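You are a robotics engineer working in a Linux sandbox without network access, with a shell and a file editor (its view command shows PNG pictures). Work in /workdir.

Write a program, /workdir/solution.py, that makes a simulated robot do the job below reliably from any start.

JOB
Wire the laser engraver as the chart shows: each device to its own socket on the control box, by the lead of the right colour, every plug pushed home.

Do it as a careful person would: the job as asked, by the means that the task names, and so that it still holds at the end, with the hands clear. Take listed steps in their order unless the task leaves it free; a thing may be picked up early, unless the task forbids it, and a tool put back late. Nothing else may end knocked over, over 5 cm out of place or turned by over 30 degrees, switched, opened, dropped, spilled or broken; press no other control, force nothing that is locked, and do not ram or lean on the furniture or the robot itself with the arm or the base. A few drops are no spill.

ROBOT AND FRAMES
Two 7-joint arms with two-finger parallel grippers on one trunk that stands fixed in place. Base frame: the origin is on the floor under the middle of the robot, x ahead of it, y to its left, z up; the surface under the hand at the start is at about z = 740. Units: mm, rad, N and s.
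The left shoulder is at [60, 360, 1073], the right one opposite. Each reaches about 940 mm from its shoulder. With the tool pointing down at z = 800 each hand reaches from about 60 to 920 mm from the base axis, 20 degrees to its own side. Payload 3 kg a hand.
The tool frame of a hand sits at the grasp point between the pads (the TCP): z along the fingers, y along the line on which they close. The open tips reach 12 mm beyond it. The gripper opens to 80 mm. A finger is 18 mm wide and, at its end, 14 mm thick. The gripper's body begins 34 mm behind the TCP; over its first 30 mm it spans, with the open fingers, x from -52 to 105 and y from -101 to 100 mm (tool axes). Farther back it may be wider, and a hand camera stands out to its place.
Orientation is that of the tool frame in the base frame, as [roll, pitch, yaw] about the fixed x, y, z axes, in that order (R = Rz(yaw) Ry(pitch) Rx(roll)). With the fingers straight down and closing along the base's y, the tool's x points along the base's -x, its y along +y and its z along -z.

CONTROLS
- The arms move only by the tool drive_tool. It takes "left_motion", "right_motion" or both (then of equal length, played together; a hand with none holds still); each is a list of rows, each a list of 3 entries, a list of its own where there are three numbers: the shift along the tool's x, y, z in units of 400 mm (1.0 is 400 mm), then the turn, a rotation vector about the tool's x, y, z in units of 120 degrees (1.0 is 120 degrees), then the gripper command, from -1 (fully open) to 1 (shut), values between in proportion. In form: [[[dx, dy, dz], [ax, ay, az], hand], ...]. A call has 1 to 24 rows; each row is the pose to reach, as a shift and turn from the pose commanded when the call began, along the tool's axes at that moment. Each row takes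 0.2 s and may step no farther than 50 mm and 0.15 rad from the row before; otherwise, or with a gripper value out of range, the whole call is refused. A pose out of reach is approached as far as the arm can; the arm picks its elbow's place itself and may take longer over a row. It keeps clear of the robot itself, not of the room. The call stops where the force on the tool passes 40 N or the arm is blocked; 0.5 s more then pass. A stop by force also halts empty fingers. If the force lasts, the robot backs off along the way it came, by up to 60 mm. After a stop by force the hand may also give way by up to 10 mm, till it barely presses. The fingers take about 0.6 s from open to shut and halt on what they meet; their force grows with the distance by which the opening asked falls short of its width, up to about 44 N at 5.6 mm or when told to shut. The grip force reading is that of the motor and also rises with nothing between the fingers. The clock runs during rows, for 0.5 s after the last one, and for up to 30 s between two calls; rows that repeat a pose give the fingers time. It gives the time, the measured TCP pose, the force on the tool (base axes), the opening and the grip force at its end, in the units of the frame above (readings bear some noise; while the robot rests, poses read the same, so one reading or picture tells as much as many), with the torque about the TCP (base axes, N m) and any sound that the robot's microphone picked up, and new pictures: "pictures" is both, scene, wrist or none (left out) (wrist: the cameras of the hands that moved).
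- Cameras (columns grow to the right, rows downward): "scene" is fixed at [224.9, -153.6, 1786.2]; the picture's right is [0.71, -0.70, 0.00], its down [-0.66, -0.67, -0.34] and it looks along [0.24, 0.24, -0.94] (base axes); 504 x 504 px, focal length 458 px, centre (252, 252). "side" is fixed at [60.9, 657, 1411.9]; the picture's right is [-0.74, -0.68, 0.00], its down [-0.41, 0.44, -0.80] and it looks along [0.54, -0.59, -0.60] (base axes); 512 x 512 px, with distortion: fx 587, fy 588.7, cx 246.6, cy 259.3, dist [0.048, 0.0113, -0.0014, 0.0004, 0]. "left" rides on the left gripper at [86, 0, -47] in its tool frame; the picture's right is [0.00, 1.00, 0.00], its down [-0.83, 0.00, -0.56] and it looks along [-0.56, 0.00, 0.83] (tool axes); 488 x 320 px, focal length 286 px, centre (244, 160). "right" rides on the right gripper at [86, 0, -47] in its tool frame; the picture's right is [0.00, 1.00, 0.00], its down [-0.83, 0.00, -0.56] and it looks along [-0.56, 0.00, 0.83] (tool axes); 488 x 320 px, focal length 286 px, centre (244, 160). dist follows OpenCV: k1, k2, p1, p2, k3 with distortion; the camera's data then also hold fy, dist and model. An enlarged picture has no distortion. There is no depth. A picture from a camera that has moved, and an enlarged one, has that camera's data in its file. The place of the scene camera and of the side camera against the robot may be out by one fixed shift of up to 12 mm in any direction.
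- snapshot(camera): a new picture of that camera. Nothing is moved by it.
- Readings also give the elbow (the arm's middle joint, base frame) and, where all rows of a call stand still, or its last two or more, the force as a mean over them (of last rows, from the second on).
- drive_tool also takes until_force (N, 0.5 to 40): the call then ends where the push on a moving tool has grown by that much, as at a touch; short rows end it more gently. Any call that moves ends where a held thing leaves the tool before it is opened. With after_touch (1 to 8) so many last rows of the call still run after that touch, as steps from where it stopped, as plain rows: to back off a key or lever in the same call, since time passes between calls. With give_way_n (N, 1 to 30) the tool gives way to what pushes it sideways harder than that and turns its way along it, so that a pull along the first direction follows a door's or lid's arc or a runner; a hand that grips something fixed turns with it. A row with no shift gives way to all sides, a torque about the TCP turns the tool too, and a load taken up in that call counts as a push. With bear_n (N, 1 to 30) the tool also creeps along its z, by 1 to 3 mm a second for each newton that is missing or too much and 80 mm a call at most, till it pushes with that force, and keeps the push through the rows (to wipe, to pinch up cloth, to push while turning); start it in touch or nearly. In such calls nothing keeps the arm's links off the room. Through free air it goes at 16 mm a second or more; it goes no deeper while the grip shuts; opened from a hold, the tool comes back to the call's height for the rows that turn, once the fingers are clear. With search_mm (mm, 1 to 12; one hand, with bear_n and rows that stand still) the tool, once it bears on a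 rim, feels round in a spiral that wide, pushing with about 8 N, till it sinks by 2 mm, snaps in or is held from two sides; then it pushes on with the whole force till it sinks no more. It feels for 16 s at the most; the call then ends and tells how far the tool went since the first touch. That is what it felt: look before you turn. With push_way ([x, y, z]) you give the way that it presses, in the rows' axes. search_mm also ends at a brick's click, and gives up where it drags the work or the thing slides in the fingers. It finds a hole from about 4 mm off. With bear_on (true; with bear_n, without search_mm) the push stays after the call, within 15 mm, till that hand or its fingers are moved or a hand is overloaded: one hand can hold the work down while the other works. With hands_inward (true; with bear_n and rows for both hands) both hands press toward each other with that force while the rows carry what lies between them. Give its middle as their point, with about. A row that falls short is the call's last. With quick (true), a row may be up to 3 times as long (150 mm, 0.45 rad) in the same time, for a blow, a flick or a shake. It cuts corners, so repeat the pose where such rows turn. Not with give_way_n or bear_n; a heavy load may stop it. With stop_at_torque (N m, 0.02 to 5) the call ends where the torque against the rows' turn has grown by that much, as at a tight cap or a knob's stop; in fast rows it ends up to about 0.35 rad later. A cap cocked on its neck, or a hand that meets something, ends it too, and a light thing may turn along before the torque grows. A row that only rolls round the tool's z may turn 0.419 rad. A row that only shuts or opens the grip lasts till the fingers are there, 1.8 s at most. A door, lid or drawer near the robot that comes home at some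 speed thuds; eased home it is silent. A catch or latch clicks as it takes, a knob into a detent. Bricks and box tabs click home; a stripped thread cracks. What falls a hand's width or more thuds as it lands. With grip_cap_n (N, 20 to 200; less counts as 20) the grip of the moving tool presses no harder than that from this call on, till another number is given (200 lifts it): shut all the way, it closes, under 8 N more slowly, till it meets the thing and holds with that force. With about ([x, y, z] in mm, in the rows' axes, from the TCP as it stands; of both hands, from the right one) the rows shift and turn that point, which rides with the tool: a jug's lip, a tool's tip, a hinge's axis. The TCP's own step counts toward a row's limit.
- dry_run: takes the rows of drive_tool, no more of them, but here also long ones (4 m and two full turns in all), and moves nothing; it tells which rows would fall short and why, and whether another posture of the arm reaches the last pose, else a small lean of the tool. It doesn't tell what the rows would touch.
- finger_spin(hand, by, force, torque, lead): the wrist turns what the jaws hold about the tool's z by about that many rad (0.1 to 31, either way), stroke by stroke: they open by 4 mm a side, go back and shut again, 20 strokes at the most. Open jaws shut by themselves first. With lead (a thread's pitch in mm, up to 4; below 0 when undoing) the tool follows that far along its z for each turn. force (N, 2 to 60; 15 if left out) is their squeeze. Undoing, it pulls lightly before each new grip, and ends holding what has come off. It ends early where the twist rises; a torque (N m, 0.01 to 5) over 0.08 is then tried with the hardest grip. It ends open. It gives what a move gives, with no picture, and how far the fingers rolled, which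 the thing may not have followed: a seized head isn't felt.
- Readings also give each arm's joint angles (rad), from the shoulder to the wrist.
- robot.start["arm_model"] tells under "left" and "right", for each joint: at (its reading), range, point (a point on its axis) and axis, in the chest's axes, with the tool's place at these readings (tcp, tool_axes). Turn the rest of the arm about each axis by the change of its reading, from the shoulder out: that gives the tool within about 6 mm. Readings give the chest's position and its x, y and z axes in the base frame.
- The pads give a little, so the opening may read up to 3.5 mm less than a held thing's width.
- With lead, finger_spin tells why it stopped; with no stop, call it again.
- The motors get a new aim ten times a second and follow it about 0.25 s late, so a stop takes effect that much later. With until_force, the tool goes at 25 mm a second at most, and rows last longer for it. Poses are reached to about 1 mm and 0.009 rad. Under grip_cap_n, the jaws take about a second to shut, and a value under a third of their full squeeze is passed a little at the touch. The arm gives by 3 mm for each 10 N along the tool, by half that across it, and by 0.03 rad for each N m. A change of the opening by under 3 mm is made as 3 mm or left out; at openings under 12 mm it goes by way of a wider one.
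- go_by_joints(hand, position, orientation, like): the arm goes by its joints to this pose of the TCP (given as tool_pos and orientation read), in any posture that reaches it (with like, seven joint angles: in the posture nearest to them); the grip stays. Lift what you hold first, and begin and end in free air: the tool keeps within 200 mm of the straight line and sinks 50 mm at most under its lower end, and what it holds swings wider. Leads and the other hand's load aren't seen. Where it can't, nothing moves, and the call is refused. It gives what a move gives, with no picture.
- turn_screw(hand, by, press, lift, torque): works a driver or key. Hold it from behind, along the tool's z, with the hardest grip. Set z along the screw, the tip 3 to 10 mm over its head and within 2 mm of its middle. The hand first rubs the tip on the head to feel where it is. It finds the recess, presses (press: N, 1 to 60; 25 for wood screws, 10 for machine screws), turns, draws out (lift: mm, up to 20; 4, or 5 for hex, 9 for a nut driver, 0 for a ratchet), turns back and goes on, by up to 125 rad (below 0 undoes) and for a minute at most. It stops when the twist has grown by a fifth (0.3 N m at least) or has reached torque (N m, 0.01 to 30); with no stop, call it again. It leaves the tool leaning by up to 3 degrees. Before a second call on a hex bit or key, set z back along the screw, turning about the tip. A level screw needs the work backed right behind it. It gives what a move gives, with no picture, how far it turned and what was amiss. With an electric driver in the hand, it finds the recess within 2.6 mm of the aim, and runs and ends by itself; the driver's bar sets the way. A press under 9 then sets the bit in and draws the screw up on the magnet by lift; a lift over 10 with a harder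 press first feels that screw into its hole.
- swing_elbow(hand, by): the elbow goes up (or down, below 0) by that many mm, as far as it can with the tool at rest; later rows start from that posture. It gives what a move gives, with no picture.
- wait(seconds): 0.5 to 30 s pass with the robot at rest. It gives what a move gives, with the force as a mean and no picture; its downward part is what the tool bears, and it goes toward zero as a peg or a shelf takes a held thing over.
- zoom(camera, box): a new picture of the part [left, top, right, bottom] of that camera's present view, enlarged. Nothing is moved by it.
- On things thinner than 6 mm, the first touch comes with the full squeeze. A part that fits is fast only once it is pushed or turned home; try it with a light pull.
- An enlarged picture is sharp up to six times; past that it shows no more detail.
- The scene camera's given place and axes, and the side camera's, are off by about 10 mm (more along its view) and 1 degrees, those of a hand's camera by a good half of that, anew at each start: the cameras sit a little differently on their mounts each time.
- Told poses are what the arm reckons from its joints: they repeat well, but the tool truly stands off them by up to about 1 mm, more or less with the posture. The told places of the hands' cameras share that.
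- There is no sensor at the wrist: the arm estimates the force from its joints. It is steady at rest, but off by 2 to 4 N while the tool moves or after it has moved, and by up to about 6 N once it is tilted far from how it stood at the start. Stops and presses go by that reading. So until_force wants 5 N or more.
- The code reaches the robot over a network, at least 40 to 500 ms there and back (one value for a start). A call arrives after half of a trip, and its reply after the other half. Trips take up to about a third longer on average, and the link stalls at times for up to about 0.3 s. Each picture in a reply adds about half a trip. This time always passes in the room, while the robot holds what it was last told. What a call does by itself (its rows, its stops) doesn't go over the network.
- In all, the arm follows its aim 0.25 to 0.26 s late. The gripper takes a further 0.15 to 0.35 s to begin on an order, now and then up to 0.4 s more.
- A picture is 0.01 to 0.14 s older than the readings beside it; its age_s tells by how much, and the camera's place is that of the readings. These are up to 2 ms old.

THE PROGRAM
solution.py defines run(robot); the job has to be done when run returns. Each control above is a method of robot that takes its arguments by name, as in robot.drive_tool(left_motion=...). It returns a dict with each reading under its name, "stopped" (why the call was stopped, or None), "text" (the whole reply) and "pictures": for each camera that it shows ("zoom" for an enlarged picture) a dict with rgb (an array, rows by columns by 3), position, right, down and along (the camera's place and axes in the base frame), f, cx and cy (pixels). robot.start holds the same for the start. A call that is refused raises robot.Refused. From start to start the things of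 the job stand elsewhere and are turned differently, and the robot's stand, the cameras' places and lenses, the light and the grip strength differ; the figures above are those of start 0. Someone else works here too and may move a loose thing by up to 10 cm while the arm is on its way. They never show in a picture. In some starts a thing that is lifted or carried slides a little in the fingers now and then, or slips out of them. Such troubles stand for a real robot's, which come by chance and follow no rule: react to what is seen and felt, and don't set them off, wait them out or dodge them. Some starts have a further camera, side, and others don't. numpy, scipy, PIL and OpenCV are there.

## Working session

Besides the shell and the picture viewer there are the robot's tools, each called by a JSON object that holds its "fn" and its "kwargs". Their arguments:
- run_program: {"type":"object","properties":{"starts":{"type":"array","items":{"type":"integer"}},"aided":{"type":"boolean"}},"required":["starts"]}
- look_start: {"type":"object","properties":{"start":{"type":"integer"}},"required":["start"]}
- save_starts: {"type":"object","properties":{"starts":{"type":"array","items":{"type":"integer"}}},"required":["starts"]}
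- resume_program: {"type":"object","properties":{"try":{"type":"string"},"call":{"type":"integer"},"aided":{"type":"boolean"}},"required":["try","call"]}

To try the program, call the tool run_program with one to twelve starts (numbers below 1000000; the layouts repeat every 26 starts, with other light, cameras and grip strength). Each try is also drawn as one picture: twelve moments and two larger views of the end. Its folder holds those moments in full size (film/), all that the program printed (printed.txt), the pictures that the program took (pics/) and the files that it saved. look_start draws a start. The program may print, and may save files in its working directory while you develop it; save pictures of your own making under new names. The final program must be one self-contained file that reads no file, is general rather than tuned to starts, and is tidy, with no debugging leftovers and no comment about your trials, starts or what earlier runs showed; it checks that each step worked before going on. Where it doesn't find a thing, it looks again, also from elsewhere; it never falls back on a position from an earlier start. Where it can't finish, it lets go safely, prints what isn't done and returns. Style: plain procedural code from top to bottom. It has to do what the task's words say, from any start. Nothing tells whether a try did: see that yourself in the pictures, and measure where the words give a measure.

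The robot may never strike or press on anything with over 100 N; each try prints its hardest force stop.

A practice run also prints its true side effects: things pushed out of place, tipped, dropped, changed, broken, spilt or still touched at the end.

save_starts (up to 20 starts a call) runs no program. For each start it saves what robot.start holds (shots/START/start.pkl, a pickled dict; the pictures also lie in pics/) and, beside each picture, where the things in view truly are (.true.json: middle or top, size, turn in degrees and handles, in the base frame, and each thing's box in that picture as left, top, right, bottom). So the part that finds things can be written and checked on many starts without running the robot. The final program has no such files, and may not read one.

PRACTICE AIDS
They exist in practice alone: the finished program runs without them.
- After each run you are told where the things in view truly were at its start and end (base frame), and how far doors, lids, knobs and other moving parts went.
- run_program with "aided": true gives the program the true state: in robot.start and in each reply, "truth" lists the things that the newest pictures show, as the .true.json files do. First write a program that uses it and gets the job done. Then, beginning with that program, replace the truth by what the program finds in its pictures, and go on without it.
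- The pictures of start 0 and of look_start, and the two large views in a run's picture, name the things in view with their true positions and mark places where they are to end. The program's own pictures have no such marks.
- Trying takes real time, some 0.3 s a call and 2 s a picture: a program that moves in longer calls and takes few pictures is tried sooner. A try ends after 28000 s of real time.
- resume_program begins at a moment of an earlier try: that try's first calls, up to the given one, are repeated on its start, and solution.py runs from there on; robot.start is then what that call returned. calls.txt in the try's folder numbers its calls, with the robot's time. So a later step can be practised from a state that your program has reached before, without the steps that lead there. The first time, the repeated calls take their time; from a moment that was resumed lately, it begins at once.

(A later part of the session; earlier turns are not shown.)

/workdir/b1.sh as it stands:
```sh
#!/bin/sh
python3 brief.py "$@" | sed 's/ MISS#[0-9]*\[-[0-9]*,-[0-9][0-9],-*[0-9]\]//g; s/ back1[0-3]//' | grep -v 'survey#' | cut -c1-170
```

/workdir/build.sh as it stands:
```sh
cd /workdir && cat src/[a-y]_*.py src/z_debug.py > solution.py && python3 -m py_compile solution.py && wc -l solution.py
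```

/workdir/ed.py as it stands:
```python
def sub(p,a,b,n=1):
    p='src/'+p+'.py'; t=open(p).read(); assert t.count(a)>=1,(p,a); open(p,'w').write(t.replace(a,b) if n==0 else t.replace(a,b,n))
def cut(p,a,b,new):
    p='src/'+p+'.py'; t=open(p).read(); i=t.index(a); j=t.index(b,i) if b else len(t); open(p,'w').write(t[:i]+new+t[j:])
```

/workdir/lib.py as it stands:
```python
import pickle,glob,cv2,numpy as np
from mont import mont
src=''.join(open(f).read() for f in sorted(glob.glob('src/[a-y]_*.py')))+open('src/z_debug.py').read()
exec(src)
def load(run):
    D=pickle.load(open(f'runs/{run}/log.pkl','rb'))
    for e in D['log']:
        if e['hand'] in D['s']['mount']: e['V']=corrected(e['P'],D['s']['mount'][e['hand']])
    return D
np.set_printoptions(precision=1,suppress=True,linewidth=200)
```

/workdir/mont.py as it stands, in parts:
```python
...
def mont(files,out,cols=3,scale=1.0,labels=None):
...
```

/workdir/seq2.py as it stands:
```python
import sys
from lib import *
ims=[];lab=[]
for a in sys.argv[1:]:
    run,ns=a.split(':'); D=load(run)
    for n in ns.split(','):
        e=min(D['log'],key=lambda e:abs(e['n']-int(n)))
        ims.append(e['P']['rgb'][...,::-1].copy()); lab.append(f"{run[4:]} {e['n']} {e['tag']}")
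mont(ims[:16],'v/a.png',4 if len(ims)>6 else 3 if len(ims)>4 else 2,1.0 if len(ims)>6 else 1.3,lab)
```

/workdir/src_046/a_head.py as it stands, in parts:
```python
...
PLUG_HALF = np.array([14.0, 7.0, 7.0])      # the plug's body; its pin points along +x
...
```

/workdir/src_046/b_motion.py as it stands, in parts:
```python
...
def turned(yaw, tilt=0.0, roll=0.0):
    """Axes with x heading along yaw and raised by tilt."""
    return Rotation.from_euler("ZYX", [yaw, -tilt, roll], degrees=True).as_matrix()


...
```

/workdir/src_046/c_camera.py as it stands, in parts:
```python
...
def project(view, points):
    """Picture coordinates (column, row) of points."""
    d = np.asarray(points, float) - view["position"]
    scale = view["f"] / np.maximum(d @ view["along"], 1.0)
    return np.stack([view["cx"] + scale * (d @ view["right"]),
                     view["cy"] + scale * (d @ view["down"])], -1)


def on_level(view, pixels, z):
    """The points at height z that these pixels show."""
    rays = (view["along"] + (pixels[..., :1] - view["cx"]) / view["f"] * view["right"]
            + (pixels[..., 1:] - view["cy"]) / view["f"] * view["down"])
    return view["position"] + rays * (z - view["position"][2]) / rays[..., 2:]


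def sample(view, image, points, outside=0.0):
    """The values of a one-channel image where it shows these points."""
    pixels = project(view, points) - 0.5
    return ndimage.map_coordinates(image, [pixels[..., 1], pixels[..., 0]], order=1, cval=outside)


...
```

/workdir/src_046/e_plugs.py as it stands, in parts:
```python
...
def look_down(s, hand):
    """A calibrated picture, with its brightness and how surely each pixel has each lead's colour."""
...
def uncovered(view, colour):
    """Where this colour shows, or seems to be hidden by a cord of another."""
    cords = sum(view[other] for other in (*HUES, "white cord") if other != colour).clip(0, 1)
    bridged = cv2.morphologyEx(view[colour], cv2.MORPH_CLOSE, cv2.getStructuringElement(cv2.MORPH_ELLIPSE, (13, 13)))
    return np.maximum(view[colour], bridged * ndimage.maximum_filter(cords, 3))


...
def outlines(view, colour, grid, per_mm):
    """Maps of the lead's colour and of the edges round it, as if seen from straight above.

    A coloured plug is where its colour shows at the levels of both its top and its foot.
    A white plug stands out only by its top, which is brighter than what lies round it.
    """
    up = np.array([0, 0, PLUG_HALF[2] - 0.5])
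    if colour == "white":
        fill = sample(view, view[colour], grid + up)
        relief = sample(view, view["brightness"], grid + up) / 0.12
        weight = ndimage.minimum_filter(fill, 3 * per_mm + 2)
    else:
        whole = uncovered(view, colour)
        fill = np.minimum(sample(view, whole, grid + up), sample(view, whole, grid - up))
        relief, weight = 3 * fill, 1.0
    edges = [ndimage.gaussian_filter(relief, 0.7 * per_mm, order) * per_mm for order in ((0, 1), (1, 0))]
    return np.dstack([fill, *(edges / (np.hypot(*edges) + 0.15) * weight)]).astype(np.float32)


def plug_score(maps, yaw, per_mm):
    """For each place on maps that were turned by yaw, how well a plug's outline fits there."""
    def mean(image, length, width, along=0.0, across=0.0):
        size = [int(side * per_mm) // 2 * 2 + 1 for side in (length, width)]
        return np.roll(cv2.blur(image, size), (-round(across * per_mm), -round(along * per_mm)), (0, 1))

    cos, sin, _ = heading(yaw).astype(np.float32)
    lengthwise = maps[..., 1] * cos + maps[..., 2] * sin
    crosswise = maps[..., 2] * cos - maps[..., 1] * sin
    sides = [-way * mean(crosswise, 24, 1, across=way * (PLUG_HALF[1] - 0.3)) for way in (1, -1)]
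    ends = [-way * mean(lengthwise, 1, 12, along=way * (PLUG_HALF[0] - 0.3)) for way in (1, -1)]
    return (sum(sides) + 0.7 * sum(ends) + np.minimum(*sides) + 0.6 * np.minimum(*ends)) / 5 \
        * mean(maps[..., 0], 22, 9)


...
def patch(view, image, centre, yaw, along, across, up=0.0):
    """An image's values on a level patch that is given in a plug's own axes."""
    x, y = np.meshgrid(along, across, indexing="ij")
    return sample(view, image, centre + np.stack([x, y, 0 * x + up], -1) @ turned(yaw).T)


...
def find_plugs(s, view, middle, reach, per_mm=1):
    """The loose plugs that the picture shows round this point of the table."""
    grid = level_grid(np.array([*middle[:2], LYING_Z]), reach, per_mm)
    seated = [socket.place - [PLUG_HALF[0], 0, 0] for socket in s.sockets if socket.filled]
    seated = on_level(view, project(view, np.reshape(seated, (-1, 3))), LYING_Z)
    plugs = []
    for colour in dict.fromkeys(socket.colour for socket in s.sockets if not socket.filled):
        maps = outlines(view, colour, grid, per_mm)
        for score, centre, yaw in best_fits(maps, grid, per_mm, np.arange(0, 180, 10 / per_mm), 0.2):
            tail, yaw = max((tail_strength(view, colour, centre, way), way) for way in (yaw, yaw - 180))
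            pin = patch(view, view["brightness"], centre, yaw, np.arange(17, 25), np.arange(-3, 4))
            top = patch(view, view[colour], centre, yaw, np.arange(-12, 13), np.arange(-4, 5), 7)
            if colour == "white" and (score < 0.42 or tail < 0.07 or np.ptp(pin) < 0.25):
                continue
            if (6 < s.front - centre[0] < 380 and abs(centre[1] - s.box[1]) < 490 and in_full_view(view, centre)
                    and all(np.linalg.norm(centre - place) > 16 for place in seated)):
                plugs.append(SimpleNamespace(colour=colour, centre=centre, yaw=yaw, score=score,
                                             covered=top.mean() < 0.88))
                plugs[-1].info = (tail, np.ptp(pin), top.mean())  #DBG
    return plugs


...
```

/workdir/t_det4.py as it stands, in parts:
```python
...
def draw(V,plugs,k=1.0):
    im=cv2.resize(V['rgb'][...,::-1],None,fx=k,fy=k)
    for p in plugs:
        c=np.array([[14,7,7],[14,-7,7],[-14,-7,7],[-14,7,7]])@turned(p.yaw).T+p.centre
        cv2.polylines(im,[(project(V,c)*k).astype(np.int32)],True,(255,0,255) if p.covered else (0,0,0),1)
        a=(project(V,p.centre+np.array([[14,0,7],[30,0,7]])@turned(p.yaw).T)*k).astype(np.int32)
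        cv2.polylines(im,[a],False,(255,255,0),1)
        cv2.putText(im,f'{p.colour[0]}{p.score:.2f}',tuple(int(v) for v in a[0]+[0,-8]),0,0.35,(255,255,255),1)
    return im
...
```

View /workdir/v/a.png

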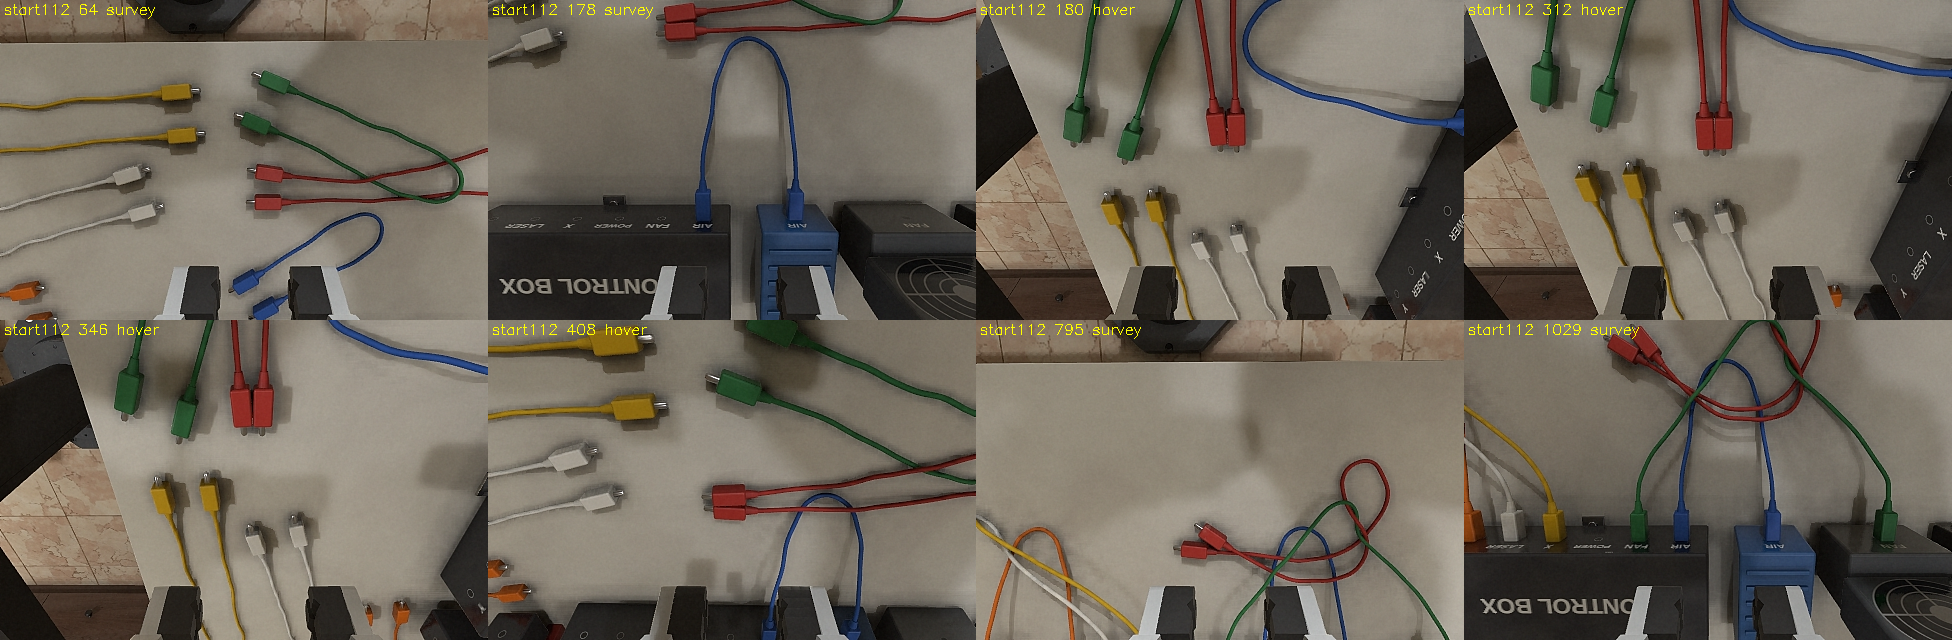

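```bash
cd /workdir && grep -n "survey\|hover\|pinch" runs/046_start114/debug.txt | sed -n 14,50p | cut -c1-200; python3 seq2.py 046_start114:220,224,249,251,262,266,293,385,402,455,466,478
```

```text
68:[344 #177] hover green(260,131,-85d,0.69) green(302,126,-90d,0.37)
76:[396 #198] survey left 2 green(298,120,-120d,0.67)
78:[401 #200] hover green(298,119,-120d,0.70)
86:[454 #222] survey right 2 white(174,-122,100d,0.84) white(216,-131,100d,0.82) orange(101,-168,70d,0.72) yellow(248,-48,100d,0.70) orange(62,-180,70d,0.69) yellow(289,-56,100d,0.68)
88:[459 #224] hover white(176,-122,100d,0.87) white(217,-131,100d,0.51)
96:[507 #245] survey right 2 yellow(249,-47,100d,0.70) white(226,-132,100d,0.69) yellow(290,-55,100d,0.69) orange(89,-199,90d,0.68) orange(64,-209,60d,0.65)
97:[512 #249] survey right 2 yellow(290,-56,100d,0.70) yellow(249,-48,100d,0.70) white(225,-132,100d,0.69) orange(88,-200,90d,0.69) orange(63,-209,60d,0.59)
98:[512 #249] choice orange(88,-200,90d,0.69) pinch 26
99:[514 #251] hover orange(62,-210,65d,0.81) orange(88,-198,85d,0.78)
101:[523 #255] no pinch 0.80
102:[539 #264] survey right 3 orange(66,-216,60d,0.56) orange(80,-203,70d,0.56)
103:[539 #264] choice orange(80,-203,70d,0.56) pinch 26
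104:[542 #266] hover orange(66,-216,65d,0.46) orange(79,-204,80d,0.45)
106:[550 #270] no pinch 0.00
108:[587 #291] survey right 9 orange(59,-214,60d,0.53) orange(72,-203,70d,0.39)
109:[587 #291] choice orange(72,-203,70d,0.39) pinch 26
110:[590 #293] hover orange(63,-206,155d,0.41) orange(59,-216,65d,0.41)
112:[619 #312] survey right 9 orange(61,-216,60d,0.40) orange(84,-245,60d,0.40,cov)
113:[619 #312] choice orange(84,-245,60d,0.40,cov) pinch 26
114:[622 #314] hover orange(65,-213,160d,0.39)
115:[624 #316] hover orange(63,-210,-180d,0.40) orange(93,-290,-90d,0.22,cov)
116:[626 #318] hover orange(66,-216,160d,0.36)
118:[656 #337] survey right 9 orange(59,-215,70d,0.39) orange(70,-203,90d,0.33)
119:[656 #337] choice orange(59,-215,70d,0.39) pinch 26
120:[660 #339] hover orange(70,-204,75d,0.44) orange(59,-216,65d,0.41)
122:[691 #358] survey right 9 orange(60,-216,70d,0.36) orange(80,-243,60d,0.28,cov)
123:[691 #358] choice orange(80,-243,60d,0.28,cov) pinch 26
124:[694 #360] hover orange(63,-208,165d,0.39)
125:[696 #362] hover orange(63,-208,165d,0.41) orange(93,-287,90d,0.20,cov)
126:[697 #364] hover orange(63,-207,170d,0.38)
128:[727 #383] survey right 9 orange(59,-216,60d,0.31) orange(70,-203,90d,0.30)
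129:[727 #383] choice orange(70,-203,90d,0.30) pinch 26
130:[730 #385] hover orange(71,-204,75d,0.43) orange(59,-216,65d,0.43)
133:[759 #400] survey right 2 orange(114,-203,90d,0.70) orange(59,-223,50d,0.59)
135:[764 #402] hover orange(116,-199,85d,0.70)
142:[840 #431] survey right 2 orange(149,-222,60d,0.65) orange(89,-203,80d,0.53)
144:[844 #433] hover orange(148,-218,70d,0.53)
```

View /workdir/v/a.png

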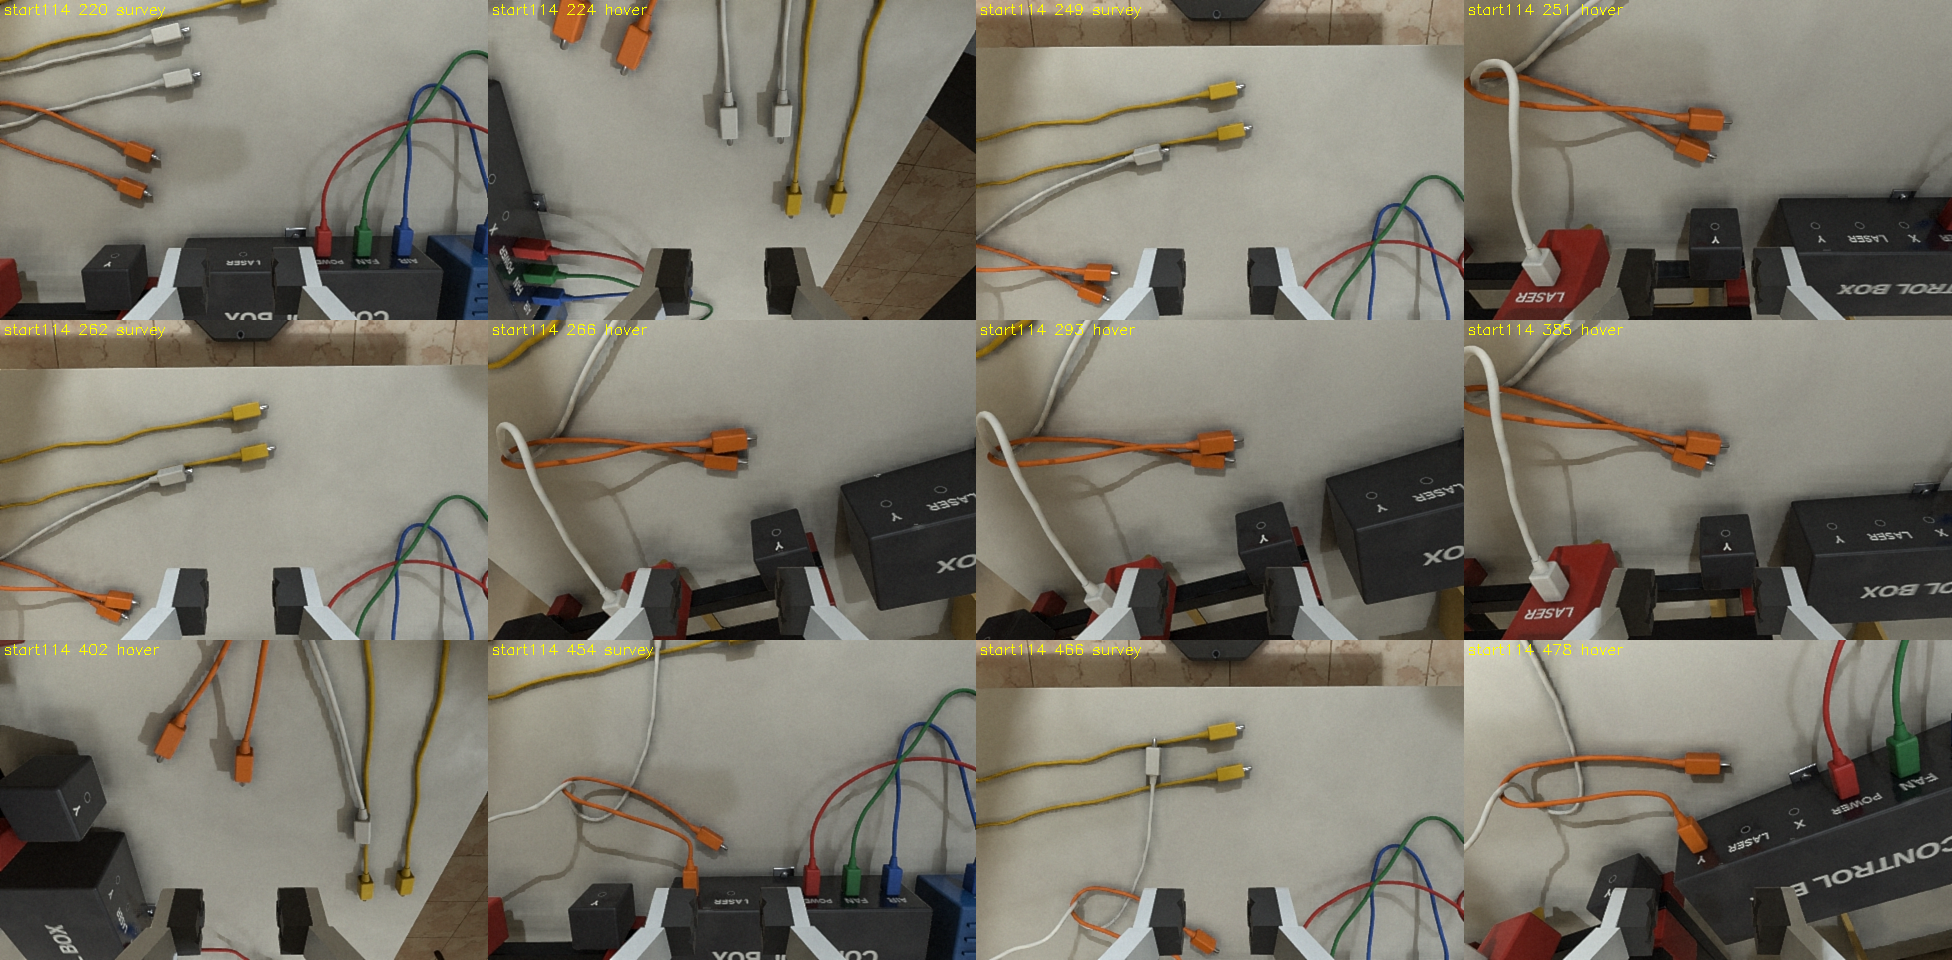

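```bash
cd /workdir && ls -d runs/*_start10 runs/*_start36 runs/*_start62 runs/*_start88 runs/*_start13 runs/*_start65 runs/*_start91 runs/*_start117 2>/dev/null; for r in $(ls -d runs/*_start36 runs/*_start62 runs/*_start117| cut -d/ -f2); do sh b1.sh $r | grep -v "blue\|red\|green"; done; cat t_det.py lib.py
```

```text
runs/009_start13
runs/020_start10
runs/025_start13
runs/026_start13
runs/032_start36
runs/034_start62
runs/034_start65
runs/042_start91
runs/043_start91
runs/045_start117
== 032_start36
#141 orange(62,-180,70d,0.71) pinch put[-58,56]g0.0
#154 orange(33,-195,50d,0.76) pinch put[-87,77]g29.8
#173 orange(111,-134,50d,0.69) pinch put[-44,63]g27.3
#190 orange(155,-74,70d,0.71) pinch put[33,-21]g28.1
#207 orange(132,-92,70d,0.67) pinch put[-65,35]g30.1
#224 orange(192,-54,80d,0.73) pinch put[37,-7]g29.9
#241 orange(161,-62,80d,0.54) pinch put[39,0]g38.2
#310 orange(126,-57,80d,0.59) pinch put[-57,28]g30.1
#327 orange(179,-25,70d,0.68) pinch put[38,-7]g29.1
#344 orange(140,-31,70d,0.67) pinch put[-72,21]g29.5
#361 orange(218,-7,90d,0.74) pinch put[41,0]g27.1
#378 orange(174,-6,90d,0.78) pinch put[39,0]g26.9
#395 orange(134,-6,80d,0.70) grip g13.1/10.6 | Y-dev None d2.6 [13.6 0.2 -0.5] push:snap
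#420 orange(175,-61,130d,0.52) grip g13.3/7.1 g13.1/10.6 | Y-box snap d7.2
#496 white(134,-115,80d,0.77) grip g13.1/10.5 | LASER-dev snap d7.1
#519 white(220,-126,140d,0.58) grip g13.2/9.7 OFF[-31.1, 0.4, 3.1]t95 | LASER-box snap d9.7
#544 yellow(250,-50,100d,0.68) grip entry45 g13.1/10.5 | X-dev snap d6.3
#569 yellow(310,-65,110d,0.73) grip g13.1/10.8 | X-box snap d7.0
again POWER-box:13.4 FAN-box:13.3 AIR-box:13.4 AIR-dev:13.5 FAN-dev:13.3 POWER-dev:13.3 X-box:13.4 LASER-box:13.4 STOP#658[-11,0,0] Y-box:13.4 Y-dev:13.4 STOP#675[-10,0,0
== 034_start62
#141 orange(61,-181,70d,0.69) pinch put[-59,56]g26.9 STOP#151[1,0,14] put[-73,105]g26.9
#162 orange(134,-76,80d,0.69) pinch put[-28,7]g27.2
#179 orange(161,-69,90d,0.77) grip g13.3/9.2 | Y-dev snap d6.2
#202 orange(120,-94,70d,0.68) grip g12.9/11.1 | Y-box snap d6.4
#273 white(174,-109,110d,0.84) grip g13.3/10.4 | LASER-dev snap d6.2
#296 white(223,-130,120d,0.51) grip g13.3/9.3 OFF[-29.0, -0.4, 2.8]t99 | LASER-box snap d9.7
#369 yellow(250,-49,110d,0.66) grip g13.3/10.7 | X-dev snap d7.3
#392 yellow(309,-66,110d,0.69) grip g12.9/11.3 | X-box snap d6.5
again POWER-box:13.3 FAN-box:13.3 AIR-box:13.3 AIR-dev:13.3 FAN-dev:13.3 POWER-dev:13.3 X-box:13.3 LASER-box:13.3 Y-box:13.3 Y-dev:13.3 LASER-dev:13.3 X-dev:13.3
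== 045_start117
#257 white(108,-196,90d,0.87) grip g13.2/10.2 | LASER-dev snap d7.1
#312 orange(119,-119,80d,0.68) grip g13.2/10.3 | Y-box snap d6.9
#337 orange(69,-161,-30d,0.67) grip g13.2/10.9 | Y-dev snap d7.4
#360 white(151,-194,90d,0.86) grip entry40 g12.9/11.5 | LASER-box snap d6.6
#385 yellow(244,-195,100d,0.56) grip g13.2/11.5 | X-dev snap d7.0
#408 yellow(284,-206,110d,0.63) grip g12.9/10.5 | X-box None d3.2 [12.8 1.2 1.9] push:snap
again POWER-box:13.5 FAN-box:13.5 AIR-box:13.5 AIR-dev:13.5 FAN-dev:13.5 POWER-dev:13.5 X-box:13.2 LASER-box:13.2 Y-box:13.5 Y-dev:13.5 LASER-dev:13.5 X-dev:13.5
import sys,time
from lib import *
import lib
class R:
    def snapshot(self,camera): return {'pictures':{camera:self.P}}
new=lib.uncovered; old=lambda view,colour: view[colour]
stat={k:dict(n=0,hit=0,err=[],false=[]) for k in ('old','new')}
rng=np.random.default_rng(1)
for run in sys.argv[1:]:
    D=load(run); s=SimpleNamespace(**D['s']); s.robot=R()
    E=[e for e in D['log'] if e['tag'] in('survey','hover') and e['truth']]
    for i in sorted(rng.permutation(len(E))[:14]):
        e=E[i]; s.robot.P=e['P']; v=look_down(s,e['hand'])
        A=[t for t in e['truth'] if t['name'].endswith('plug')]
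        for k in s.sockets: k.filled=k.colour in('white','orange') or any(np.linalg.norm(t['centre']-k.place+[14,0,0])<6 for t in A)
        T=[t for t in A if 740<t['centre'][2]<752 and not t['name'].startswith('white') and in_full_view(v,np.array(t['centre'],float)) and s.front-t['centre'][0]>8]
        mid=on_level(v,np.array([244.,130.]),747)
        T=[t for t in T if np.abs((t['centre']-mid)[:2]).max()<180]
        for name,f in (('old',old),('new',new)):
            lib.uncovered=f; P=lib.find_plugs(s,v,mid,200); S=stat[name]
            for t in T:
                d=[np.linalg.norm((p.centre-t['centre'])[:2]) for p in P if p.colour==t['name'].split()[0]]
                S['n']+=1
                if d and min(d)<5: S['hit']+=1; S['err'].append(min(d))
            for p in P:
                if all(np.linalg.norm((p.centre-t['centre'])[:2])>12 for t in A): S['false'].append((run[4:],e['n'],p.colour,round(float(p.score),2)))
for k,S in stat.items(): print(k,S['n'],S['hit'],np.mean(S['err']).round(2),np.percentile(S['err'],98).round(2),len(S['false']),S['false'][:12])
import pickle,glob,cv2,numpy as np
from mont import mont
src=''.join(open(f).read() for f in sorted(glob.glob('src/[a-y]_*.py')))+open('src/z_debug.py').read()
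exec(src)
def load(run):
    D=pickle.load(open(f'runs/{run}/log.pkl','rb'))
    for e in D['log']:
        if e['hand'] in D['s']['mount']: e['V']=corrected(e['P'],D['s']['mount'][e['hand']])
    return D
np.set_printoptions(precision=1,suppress=True,linewidth=200)
```

```bash
cd /workdir && python3 - <<'EOF'
from ed import *
sub('e_plugs','''    A white plug stands out only by its top, which is brighter than what lies round it.
    """''','''    A white plug stands out only by its top, which is brighter than what lies round it.
    The last map is of the colour at the level of the plug's axis, where its cord leaves it.
    """''')
sub('e_plugs','''    if colour == "white":
        fill = sample(view, view[colour], grid + up)''','''    whole = view[colour] if colour == "white" else uncovered(view, colour)
    if colour == "white":
        fill = sample(view, whole, grid + up)''')
sub('e_plugs','''        whole = uncovered(view, colour)
        fill = np.minimum''','''        fill = np.minimum''')
sub('e_plugs','''    return np.dstack([fill, *(edges / (np.hypot(*edges) + 0.15) * weight)]).astype(np.float32)''','''    edges = edges / (np.hypot(*edges) + 0.15) * weight
    return np.dstack([fill, *edges, sample(view, whole, grid)]).astype(np.float32)''')
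sub('e_plugs','''    """For each place on maps that were turned by yaw, how well a plug's outline fits there."""''','''    """For each place on maps that were turned by yaw, how well a plug's outline fits there.

    Two plugs side by side make a square: only their cords tell which way they lie.
    """''')
sub('e_plugs','''    return (sum(sides) + 0.7 * sum(ends) + np.minimum(*sides) + 0.6 * np.minimum(*ends)) / 5 \\
        * mean(maps[..., 0], 22, 9)''','''    outline = (sum(sides) + 0.7 * sum(ends) + np.minimum(*sides) + 0.6 * np.minimum(*ends)) / 5
    cord = np.maximum(*[mean(maps[..., 3], 8, 9, along=way * (PLUG_HALF[0] + 10)) for way in (1, -1)])
    return outline * mean(maps[..., 0], 22, 9) * np.minimum(0.55 + 1.5 * cord, 1)''')
EOF
cat > t_det2.py <<'EOF'
import sys,glob
import numpy as np
from lib import load
def mod(d):
    g={}; exec(''.join(open(f).read() for f in sorted(glob.glob(d+'/[a-z]_*.py'))),g); return g
from types import SimpleNamespace
M={'old':mod('src_046'),'new':mod('src')}
class R:
    def snapshot(self,camera): return {'pictures':{camera:self.P}}
stat={k:dict(n=0,hit=0,err=[],false=[],score=[]) for k in M}
rng=np.random.default_rng(1)
for run in sys.argv[1:]:
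    D=load(run); s=SimpleNamespace(**D['s']); s.robot=R(); g=M['new']
    E=[e for e in D['log'] if e['tag'] in('survey','hover') and e['truth']]
    for i in sorted(rng.permutation(len(E))[:16]):
        e=E[i]; s.robot.P=e['P']; v=g['look_down'](s,e['hand'])
        A=[t for t in e['truth'] if t['name'].endswith('plug')]
        for k in s.sockets: k.filled=k.colour in('orange',) or any(np.linalg.norm(t['centre']-k.place+[14,0,0])<6 for t in A)
        T=[t for t in A if 740<t['centre'][2]<752 and g['in_full_view'](v,np.array(t['centre'],float)) and s.front-t['centre'][0]>8]
        mid=g['on_level'](v,np.array([244.,130.]),747)
        T=[t for t in T if np.abs((t['centre']-mid)[:2]).max()<180]
        for name in M:
            P=M[name]['find_plugs'](s,v,mid,200); S=stat[name]
            for t in T:
                d=[(np.linalg.norm((p.centre-t['centre'])[:2]),p.score) for p in P if p.colour==t['name'].split()[0]]
                S['n']+=1
                if d and min(d)[0]<5: S['hit']+=1; S['err'].append(min(d)[0]); S['score'].append(min(d)[1])
            for p in P:
                if all(np.linalg.norm((p.centre-t['centre'])[:2])>6 for t in A): S['false'].append((run[4:],e['n'],p.colour,round(float(p.score),2)))
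for k,S in stat.items(): print(k,S['n'],S['hit'],np.mean(S['err']).round(2),np.percentile(S['err'],98).round(2),np.percentile(S['score'],[2,10,50]).round(2).tolist(),len(S['false']),S['false'][:40])
EOF
time python3 t_det2.py $(ls runs | grep ^046)
```

```text
old 588 559 1.64 3.4 [0.48, 0.61, 0.69] 54 [('start104', 64, 'yellow', 0.4), ('start104', 89, 'white', 0.47), ('start104', 89, 'yellow', 0.5), ('start104', 89, 'yellow', 0.35), ('start104', 112, 'yellow', 0.32), ('start104', 158, 'yellow', 0.35), ('start104', 183, 'yellow', 0.49), ('start104', 251, 'white', 0.44), ('start104', 297, 'white', 0.44), ('start105', 87, 'white', 0.57), ('start105', 87, 'white', 0.46), ('start105', 87, 'white', 0.43), ('start105', 110, 'white', 0.62), ('start105', 283, 'white', 0.43), ('start105', 337, 'white', 0.46), ('start106', 64, 'yellow', 0.34), ('start106', 140, 'yellow', 0.35), ('start106', 186, 'yellow', 0.34), ('start106', 214, 'white', 0.46), ('start106', 315, 'white', 0.47), ('start108', 94, 'yellow', 0.42), ('start112', 254, 'red', 0.52), ('start112', 365, 'red', 0.31), ('start112', 365, 'white', 0.49), ('start112', 408, 'red', 0.52), ('start112', 518, 'red', 0.51), ('start112', 518, 'red', 0.41), ('start112', 562, 'red', 0.51), ('start112', 562, 'red', 0.42), ('start112', 603, 'red', 0.54), ('start112', 603, 'red', 0.49), ('start112', 603, 'red', 0.27), ('start112', 603, 'red', 0.26), ('start112', 717, 'red', 0.29), ('start112', 814, 'red', 0.44), ('start112', 814, 'red', 0.37), ('start112', 835, 'red', 0.4), ('start112', 835, 'red', 0.27), ('start112', 856, 'red', 0.26), ('start114', 304, 'white', 0.45)]
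new 588 568 1.63 3.4 [0.44, 0.6, 0.69] 56 [('start104', 64, 'yellow', 0.4), ('start104', 89, 'white', 0.47), ('start104', 89, 'yellow', 0.5), ('start104', 89, 'yellow', 0.41), ('start104', 89, 'yellow', 0.35), ('start104', 112, 'yellow', 0.49), ('start104', 112, 'yellow', 0.32), ('start104', 158, 'yellow', 0.36), ('start104', 158, 'yellow', 0.35), ('start104', 183, 'yellow', 0.49), ('start104', 251, 'white', 0.44), ('start104', 297, 'white', 0.44), ('start105', 87, 'white', 0.57), ('start105', 87, 'white', 0.46), ('start105', 87, 'white', 0.43), ('start105', 110, 'white', 0.62), ('start105', 283, 'white', 0.43), ('start105', 337, 'white', 0.46), ('start106', 64, 'yellow', 0.39), ('start106', 64, 'yellow', 0.34), ('start106', 140, 'yellow', 0.39), ('start106', 140, 'yellow', 0.35), ('start106', 163, 'yellow', 0.42), ('start106', 186, 'yellow', 0.41), ('start106', 186, 'yellow', 0.34), ('start106', 214, 'white', 0.46), ('start106', 315, 'white', 0.47), ('start108', 94, 'yellow', 0.42), ('start108', 94, 'yellow', 0.28), ('start112', 365, 'red', 0.31), ('start112', 365, 'white', 0.49), ('start112', 562, 'red', 0.42), ('start112', 603, 'red', 0.54), ('start112', 603, 'red', 0.49), ('start112', 603, 'red', 0.27), ('start112', 603, 'red', 0.26), ('start112', 717, 'red', 0.29), ('start112', 814, 'red', 0.44), ('start112', 814, 'red', 0.37), ('start112', 835, 'red', 0.27)]
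real	3m43.898s
user	4m19.392s
sys	0m11.328s
```

```bash
cd /workdir && for n in 178 310 344 406 795; do echo $n; python3 t_state.py 046_start112 $n red; done;  for n in 264 291 312 337 383; do echo $n; python3 t_state.py 046_start114 $n orange; done
```

```text
178
   red(174,82,-90d,0.45) pinch[0, 0] drag[-90, 0]
   red(187,82,-90d,0.42) pinch[0, 0] drag[-90, 0]
310
   red(170,47,-90d,0.48) pinch[0, 0] drag[-90, 0]
   red(183,46,-90d,0.45) pinch[0, 0] drag[-90, 0]
344
   red(204,75,-90d,0.46) pinch[0, 0] drag[-90, 0]
   red(218,75,-90d,0.44) pinch[-4, 0] drag[-90, 0]
406
   red(157,61,-90d,0.49) pinch[0, 0] drag[-90, 0]
   red(170,60,-90d,0.46) pinch[0, 0] drag[-90, 0]
795
   red(146,28,-90d,0.73) pinch[0, 0] drag[-90, 0]
   red(161,47,-120d,0.69) pinch[-26, 0] drag[60, 0]
264
   orange(80,-203,70d,0.61) pinch[-20, 0]
   orange(66,-216,60d,0.56)
291
   orange(59,-214,60d,0.53)
   orange(72,-203,70d,0.49) pinch[-20, 0]
312
   orange(72,-203,80d,0.50) pinch[-10, 0]
   orange(61,-216,60d,0.45)
337
   orange(70,-203,90d,0.48) pinch[0, 0]
   orange(59,-215,70d,0.44) pinch[-16, 16]
383
   orange(70,-203,90d,0.50) pinch[-4, 0]
   orange(59,-216,60d,0.41)
```

```bash
cd /workdir && cat > t_show.py <<'EOF'
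import sys
from lib import *
class R:
    def snapshot(self,camera): return {'pictures':{camera:self.P}}
ims=[];lab=[]
for a in sys.argv[1:]:
    run,ns=a.split(':'); D=load(run); s=SimpleNamespace(**D['s']); s.robot=R()
    for n in ns.split(','):
        e=min(D['log'],key=lambda e:abs(e['n']-int(n))); s.robot.P=e['P']; v=look_down(s,e['hand'])
        A=[t for t in e['truth'] or [] if t['name'].endswith('plug')]
        for k in s.sockets: k.filled=any(np.linalg.norm(t['centre']-k.place+[14,0,0])<6 for t in A)
        im=cv2.resize(e['P']['rgb'][...,::-1],None,fx=2,fy=2)
        for p in find_plugs(s,v,on_level(v,np.array([244.,130.]),747),220):
            c=p.centre+np.array([[14,7,0],[24,0,0],[14,-7,0],[-14,-7,0],[-14,7,0]])@turned(p.yaw).T
            q=(project(v,c)*2).astype(np.int32); cv2.polylines(im,[q],True,(255,0,255),1); cv2.putText(im,f'{p.colour[0]}{p.score:.2f}',tuple(q.max(0).tolist()),0,0.5,(255,0,255),1)
        ims.append(im); lab.append(f"{run[4:]} {e['n']} {e['tag']}")
mont(ims,'v/a.png',2,1.0,lab)
EOF
python3 t_show.py 046_start104:89 046_start106:163 046_start112:603,814
```

```text
(no output)
```

View /workdir/v/a.png

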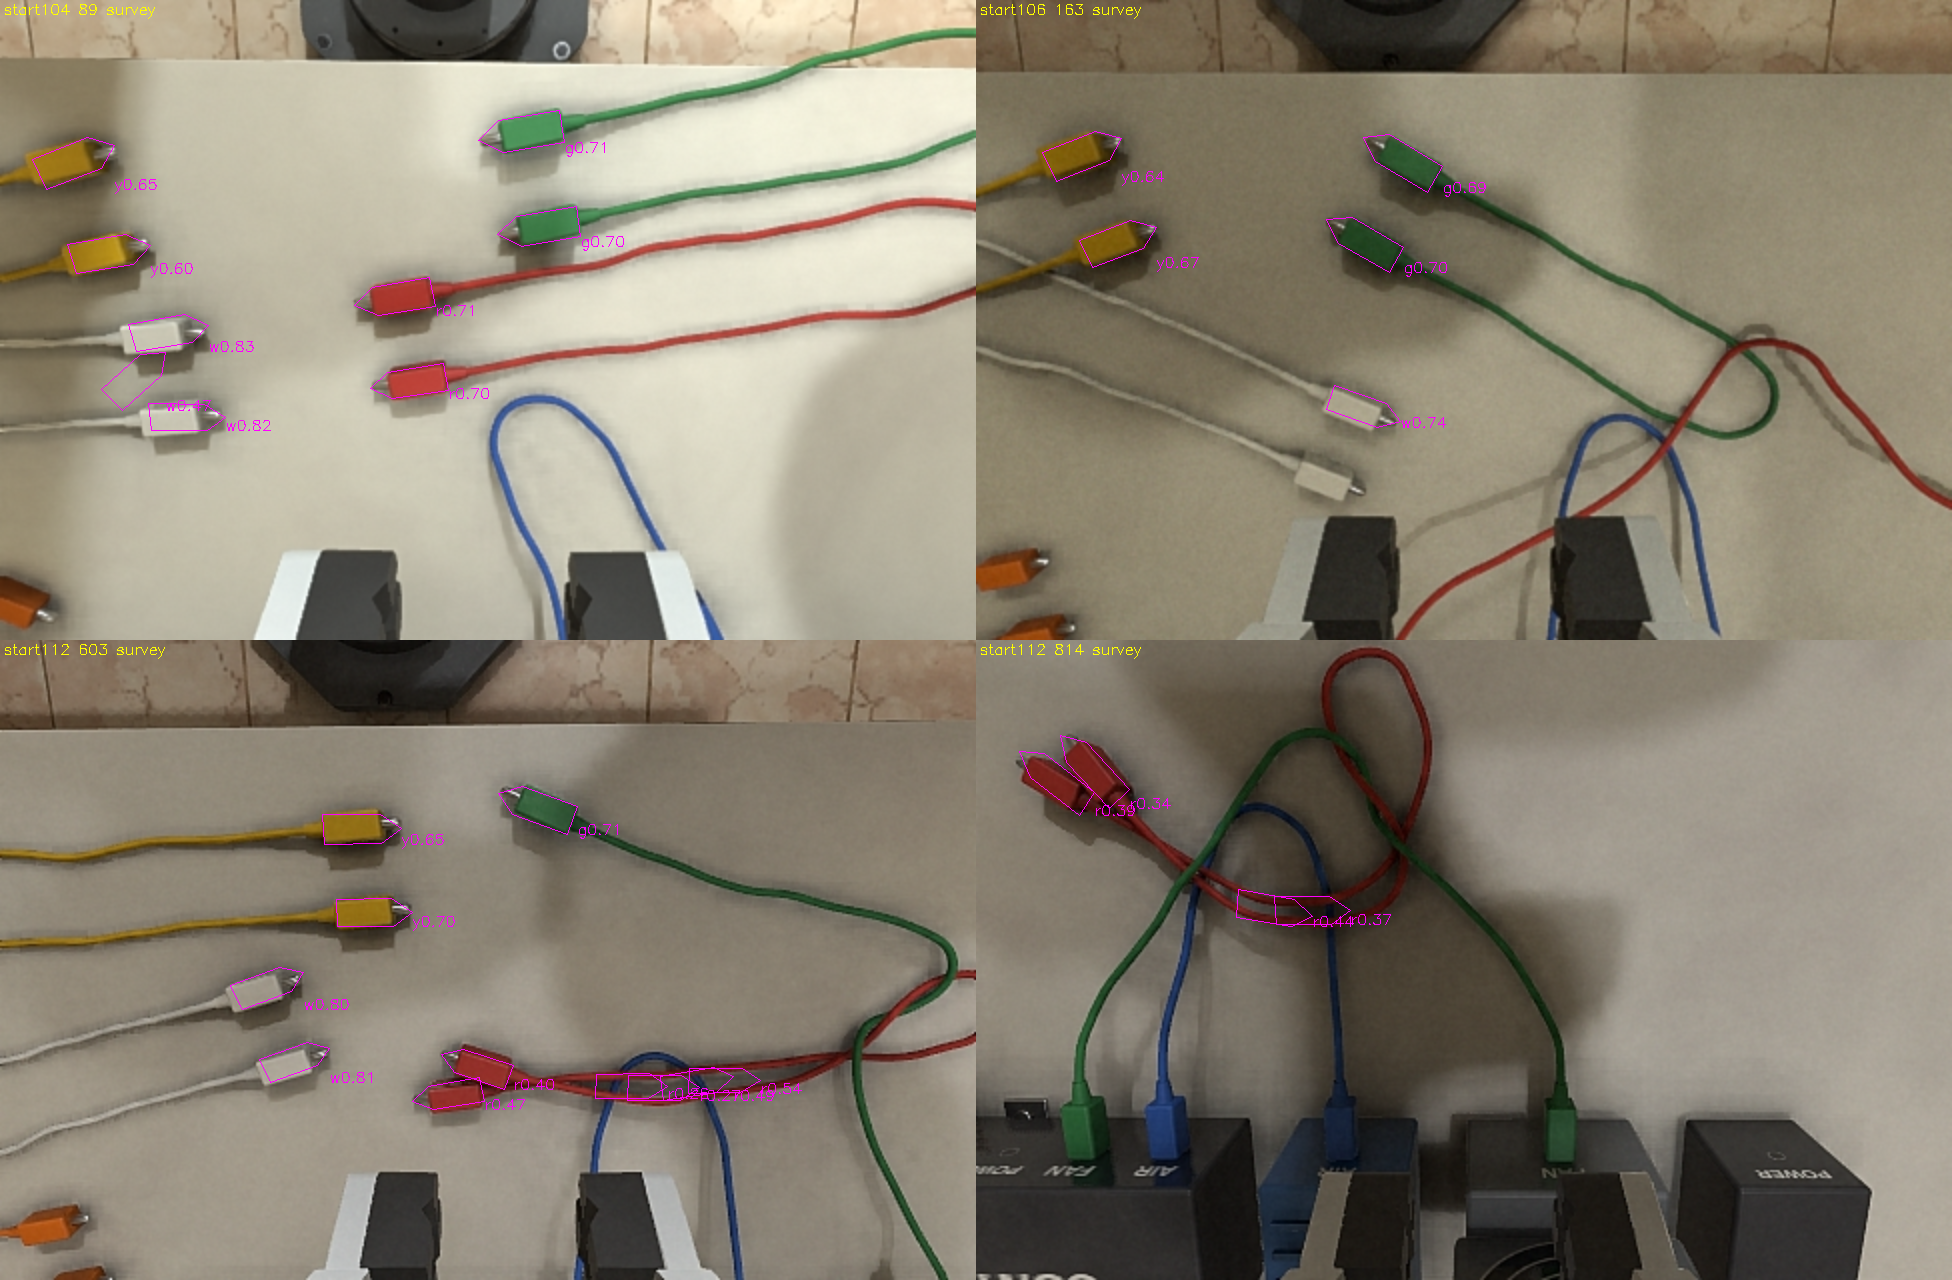

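```bash
cd /workdir && python3 - <<'EOF'
from ed import *
sub('e_plugs','''            if colour == "white" and (score < 0.42 or tail < 0.07 or np.ptp(pin) < 0.25):
                continue
''','''            if colour != "white":       # two cords side by side are as wide as a plug, but do not end
                score *= 1 - patch(view, view[colour], centre, yaw, np.arange(20, 28), np.arange(-4, 5)).mean() / 2
            elif score < 0.42 or tail < 0.07 or np.ptp(pin) < 0.25:
                continue
''')
EOF
python3 t_show.py 046_start112:603,814,835,1029 && sh build.sh; grep -n "passed its limit\|pop" runs/046_*/joints.txt | cut -c1-220
```

```text
1103 solution.py
runs/046_start105/joints.txt:447:568 r [740, 91, 790] [-1, 12, -2] q[0.6, 1.2, -0.0, 0.9, -0.1, 0.9, 0.7] e[325, -172, 1103] F[0, 0, 0] g13.2  stopped in row 7 (right hand): the force on the tool passed its limit 
runs/046_start112/joints.txt:208:322 l [504, 202, 760] [-85, 0, 0] q[-0.5, 0.6, 0.7, 2.4, -1.0, 0.5, -0.4] e[294, 423, 1292] F[-2, 0, 1] g37.2  stopped in row 3 (left hand): the force on the tool passed its limit a
```

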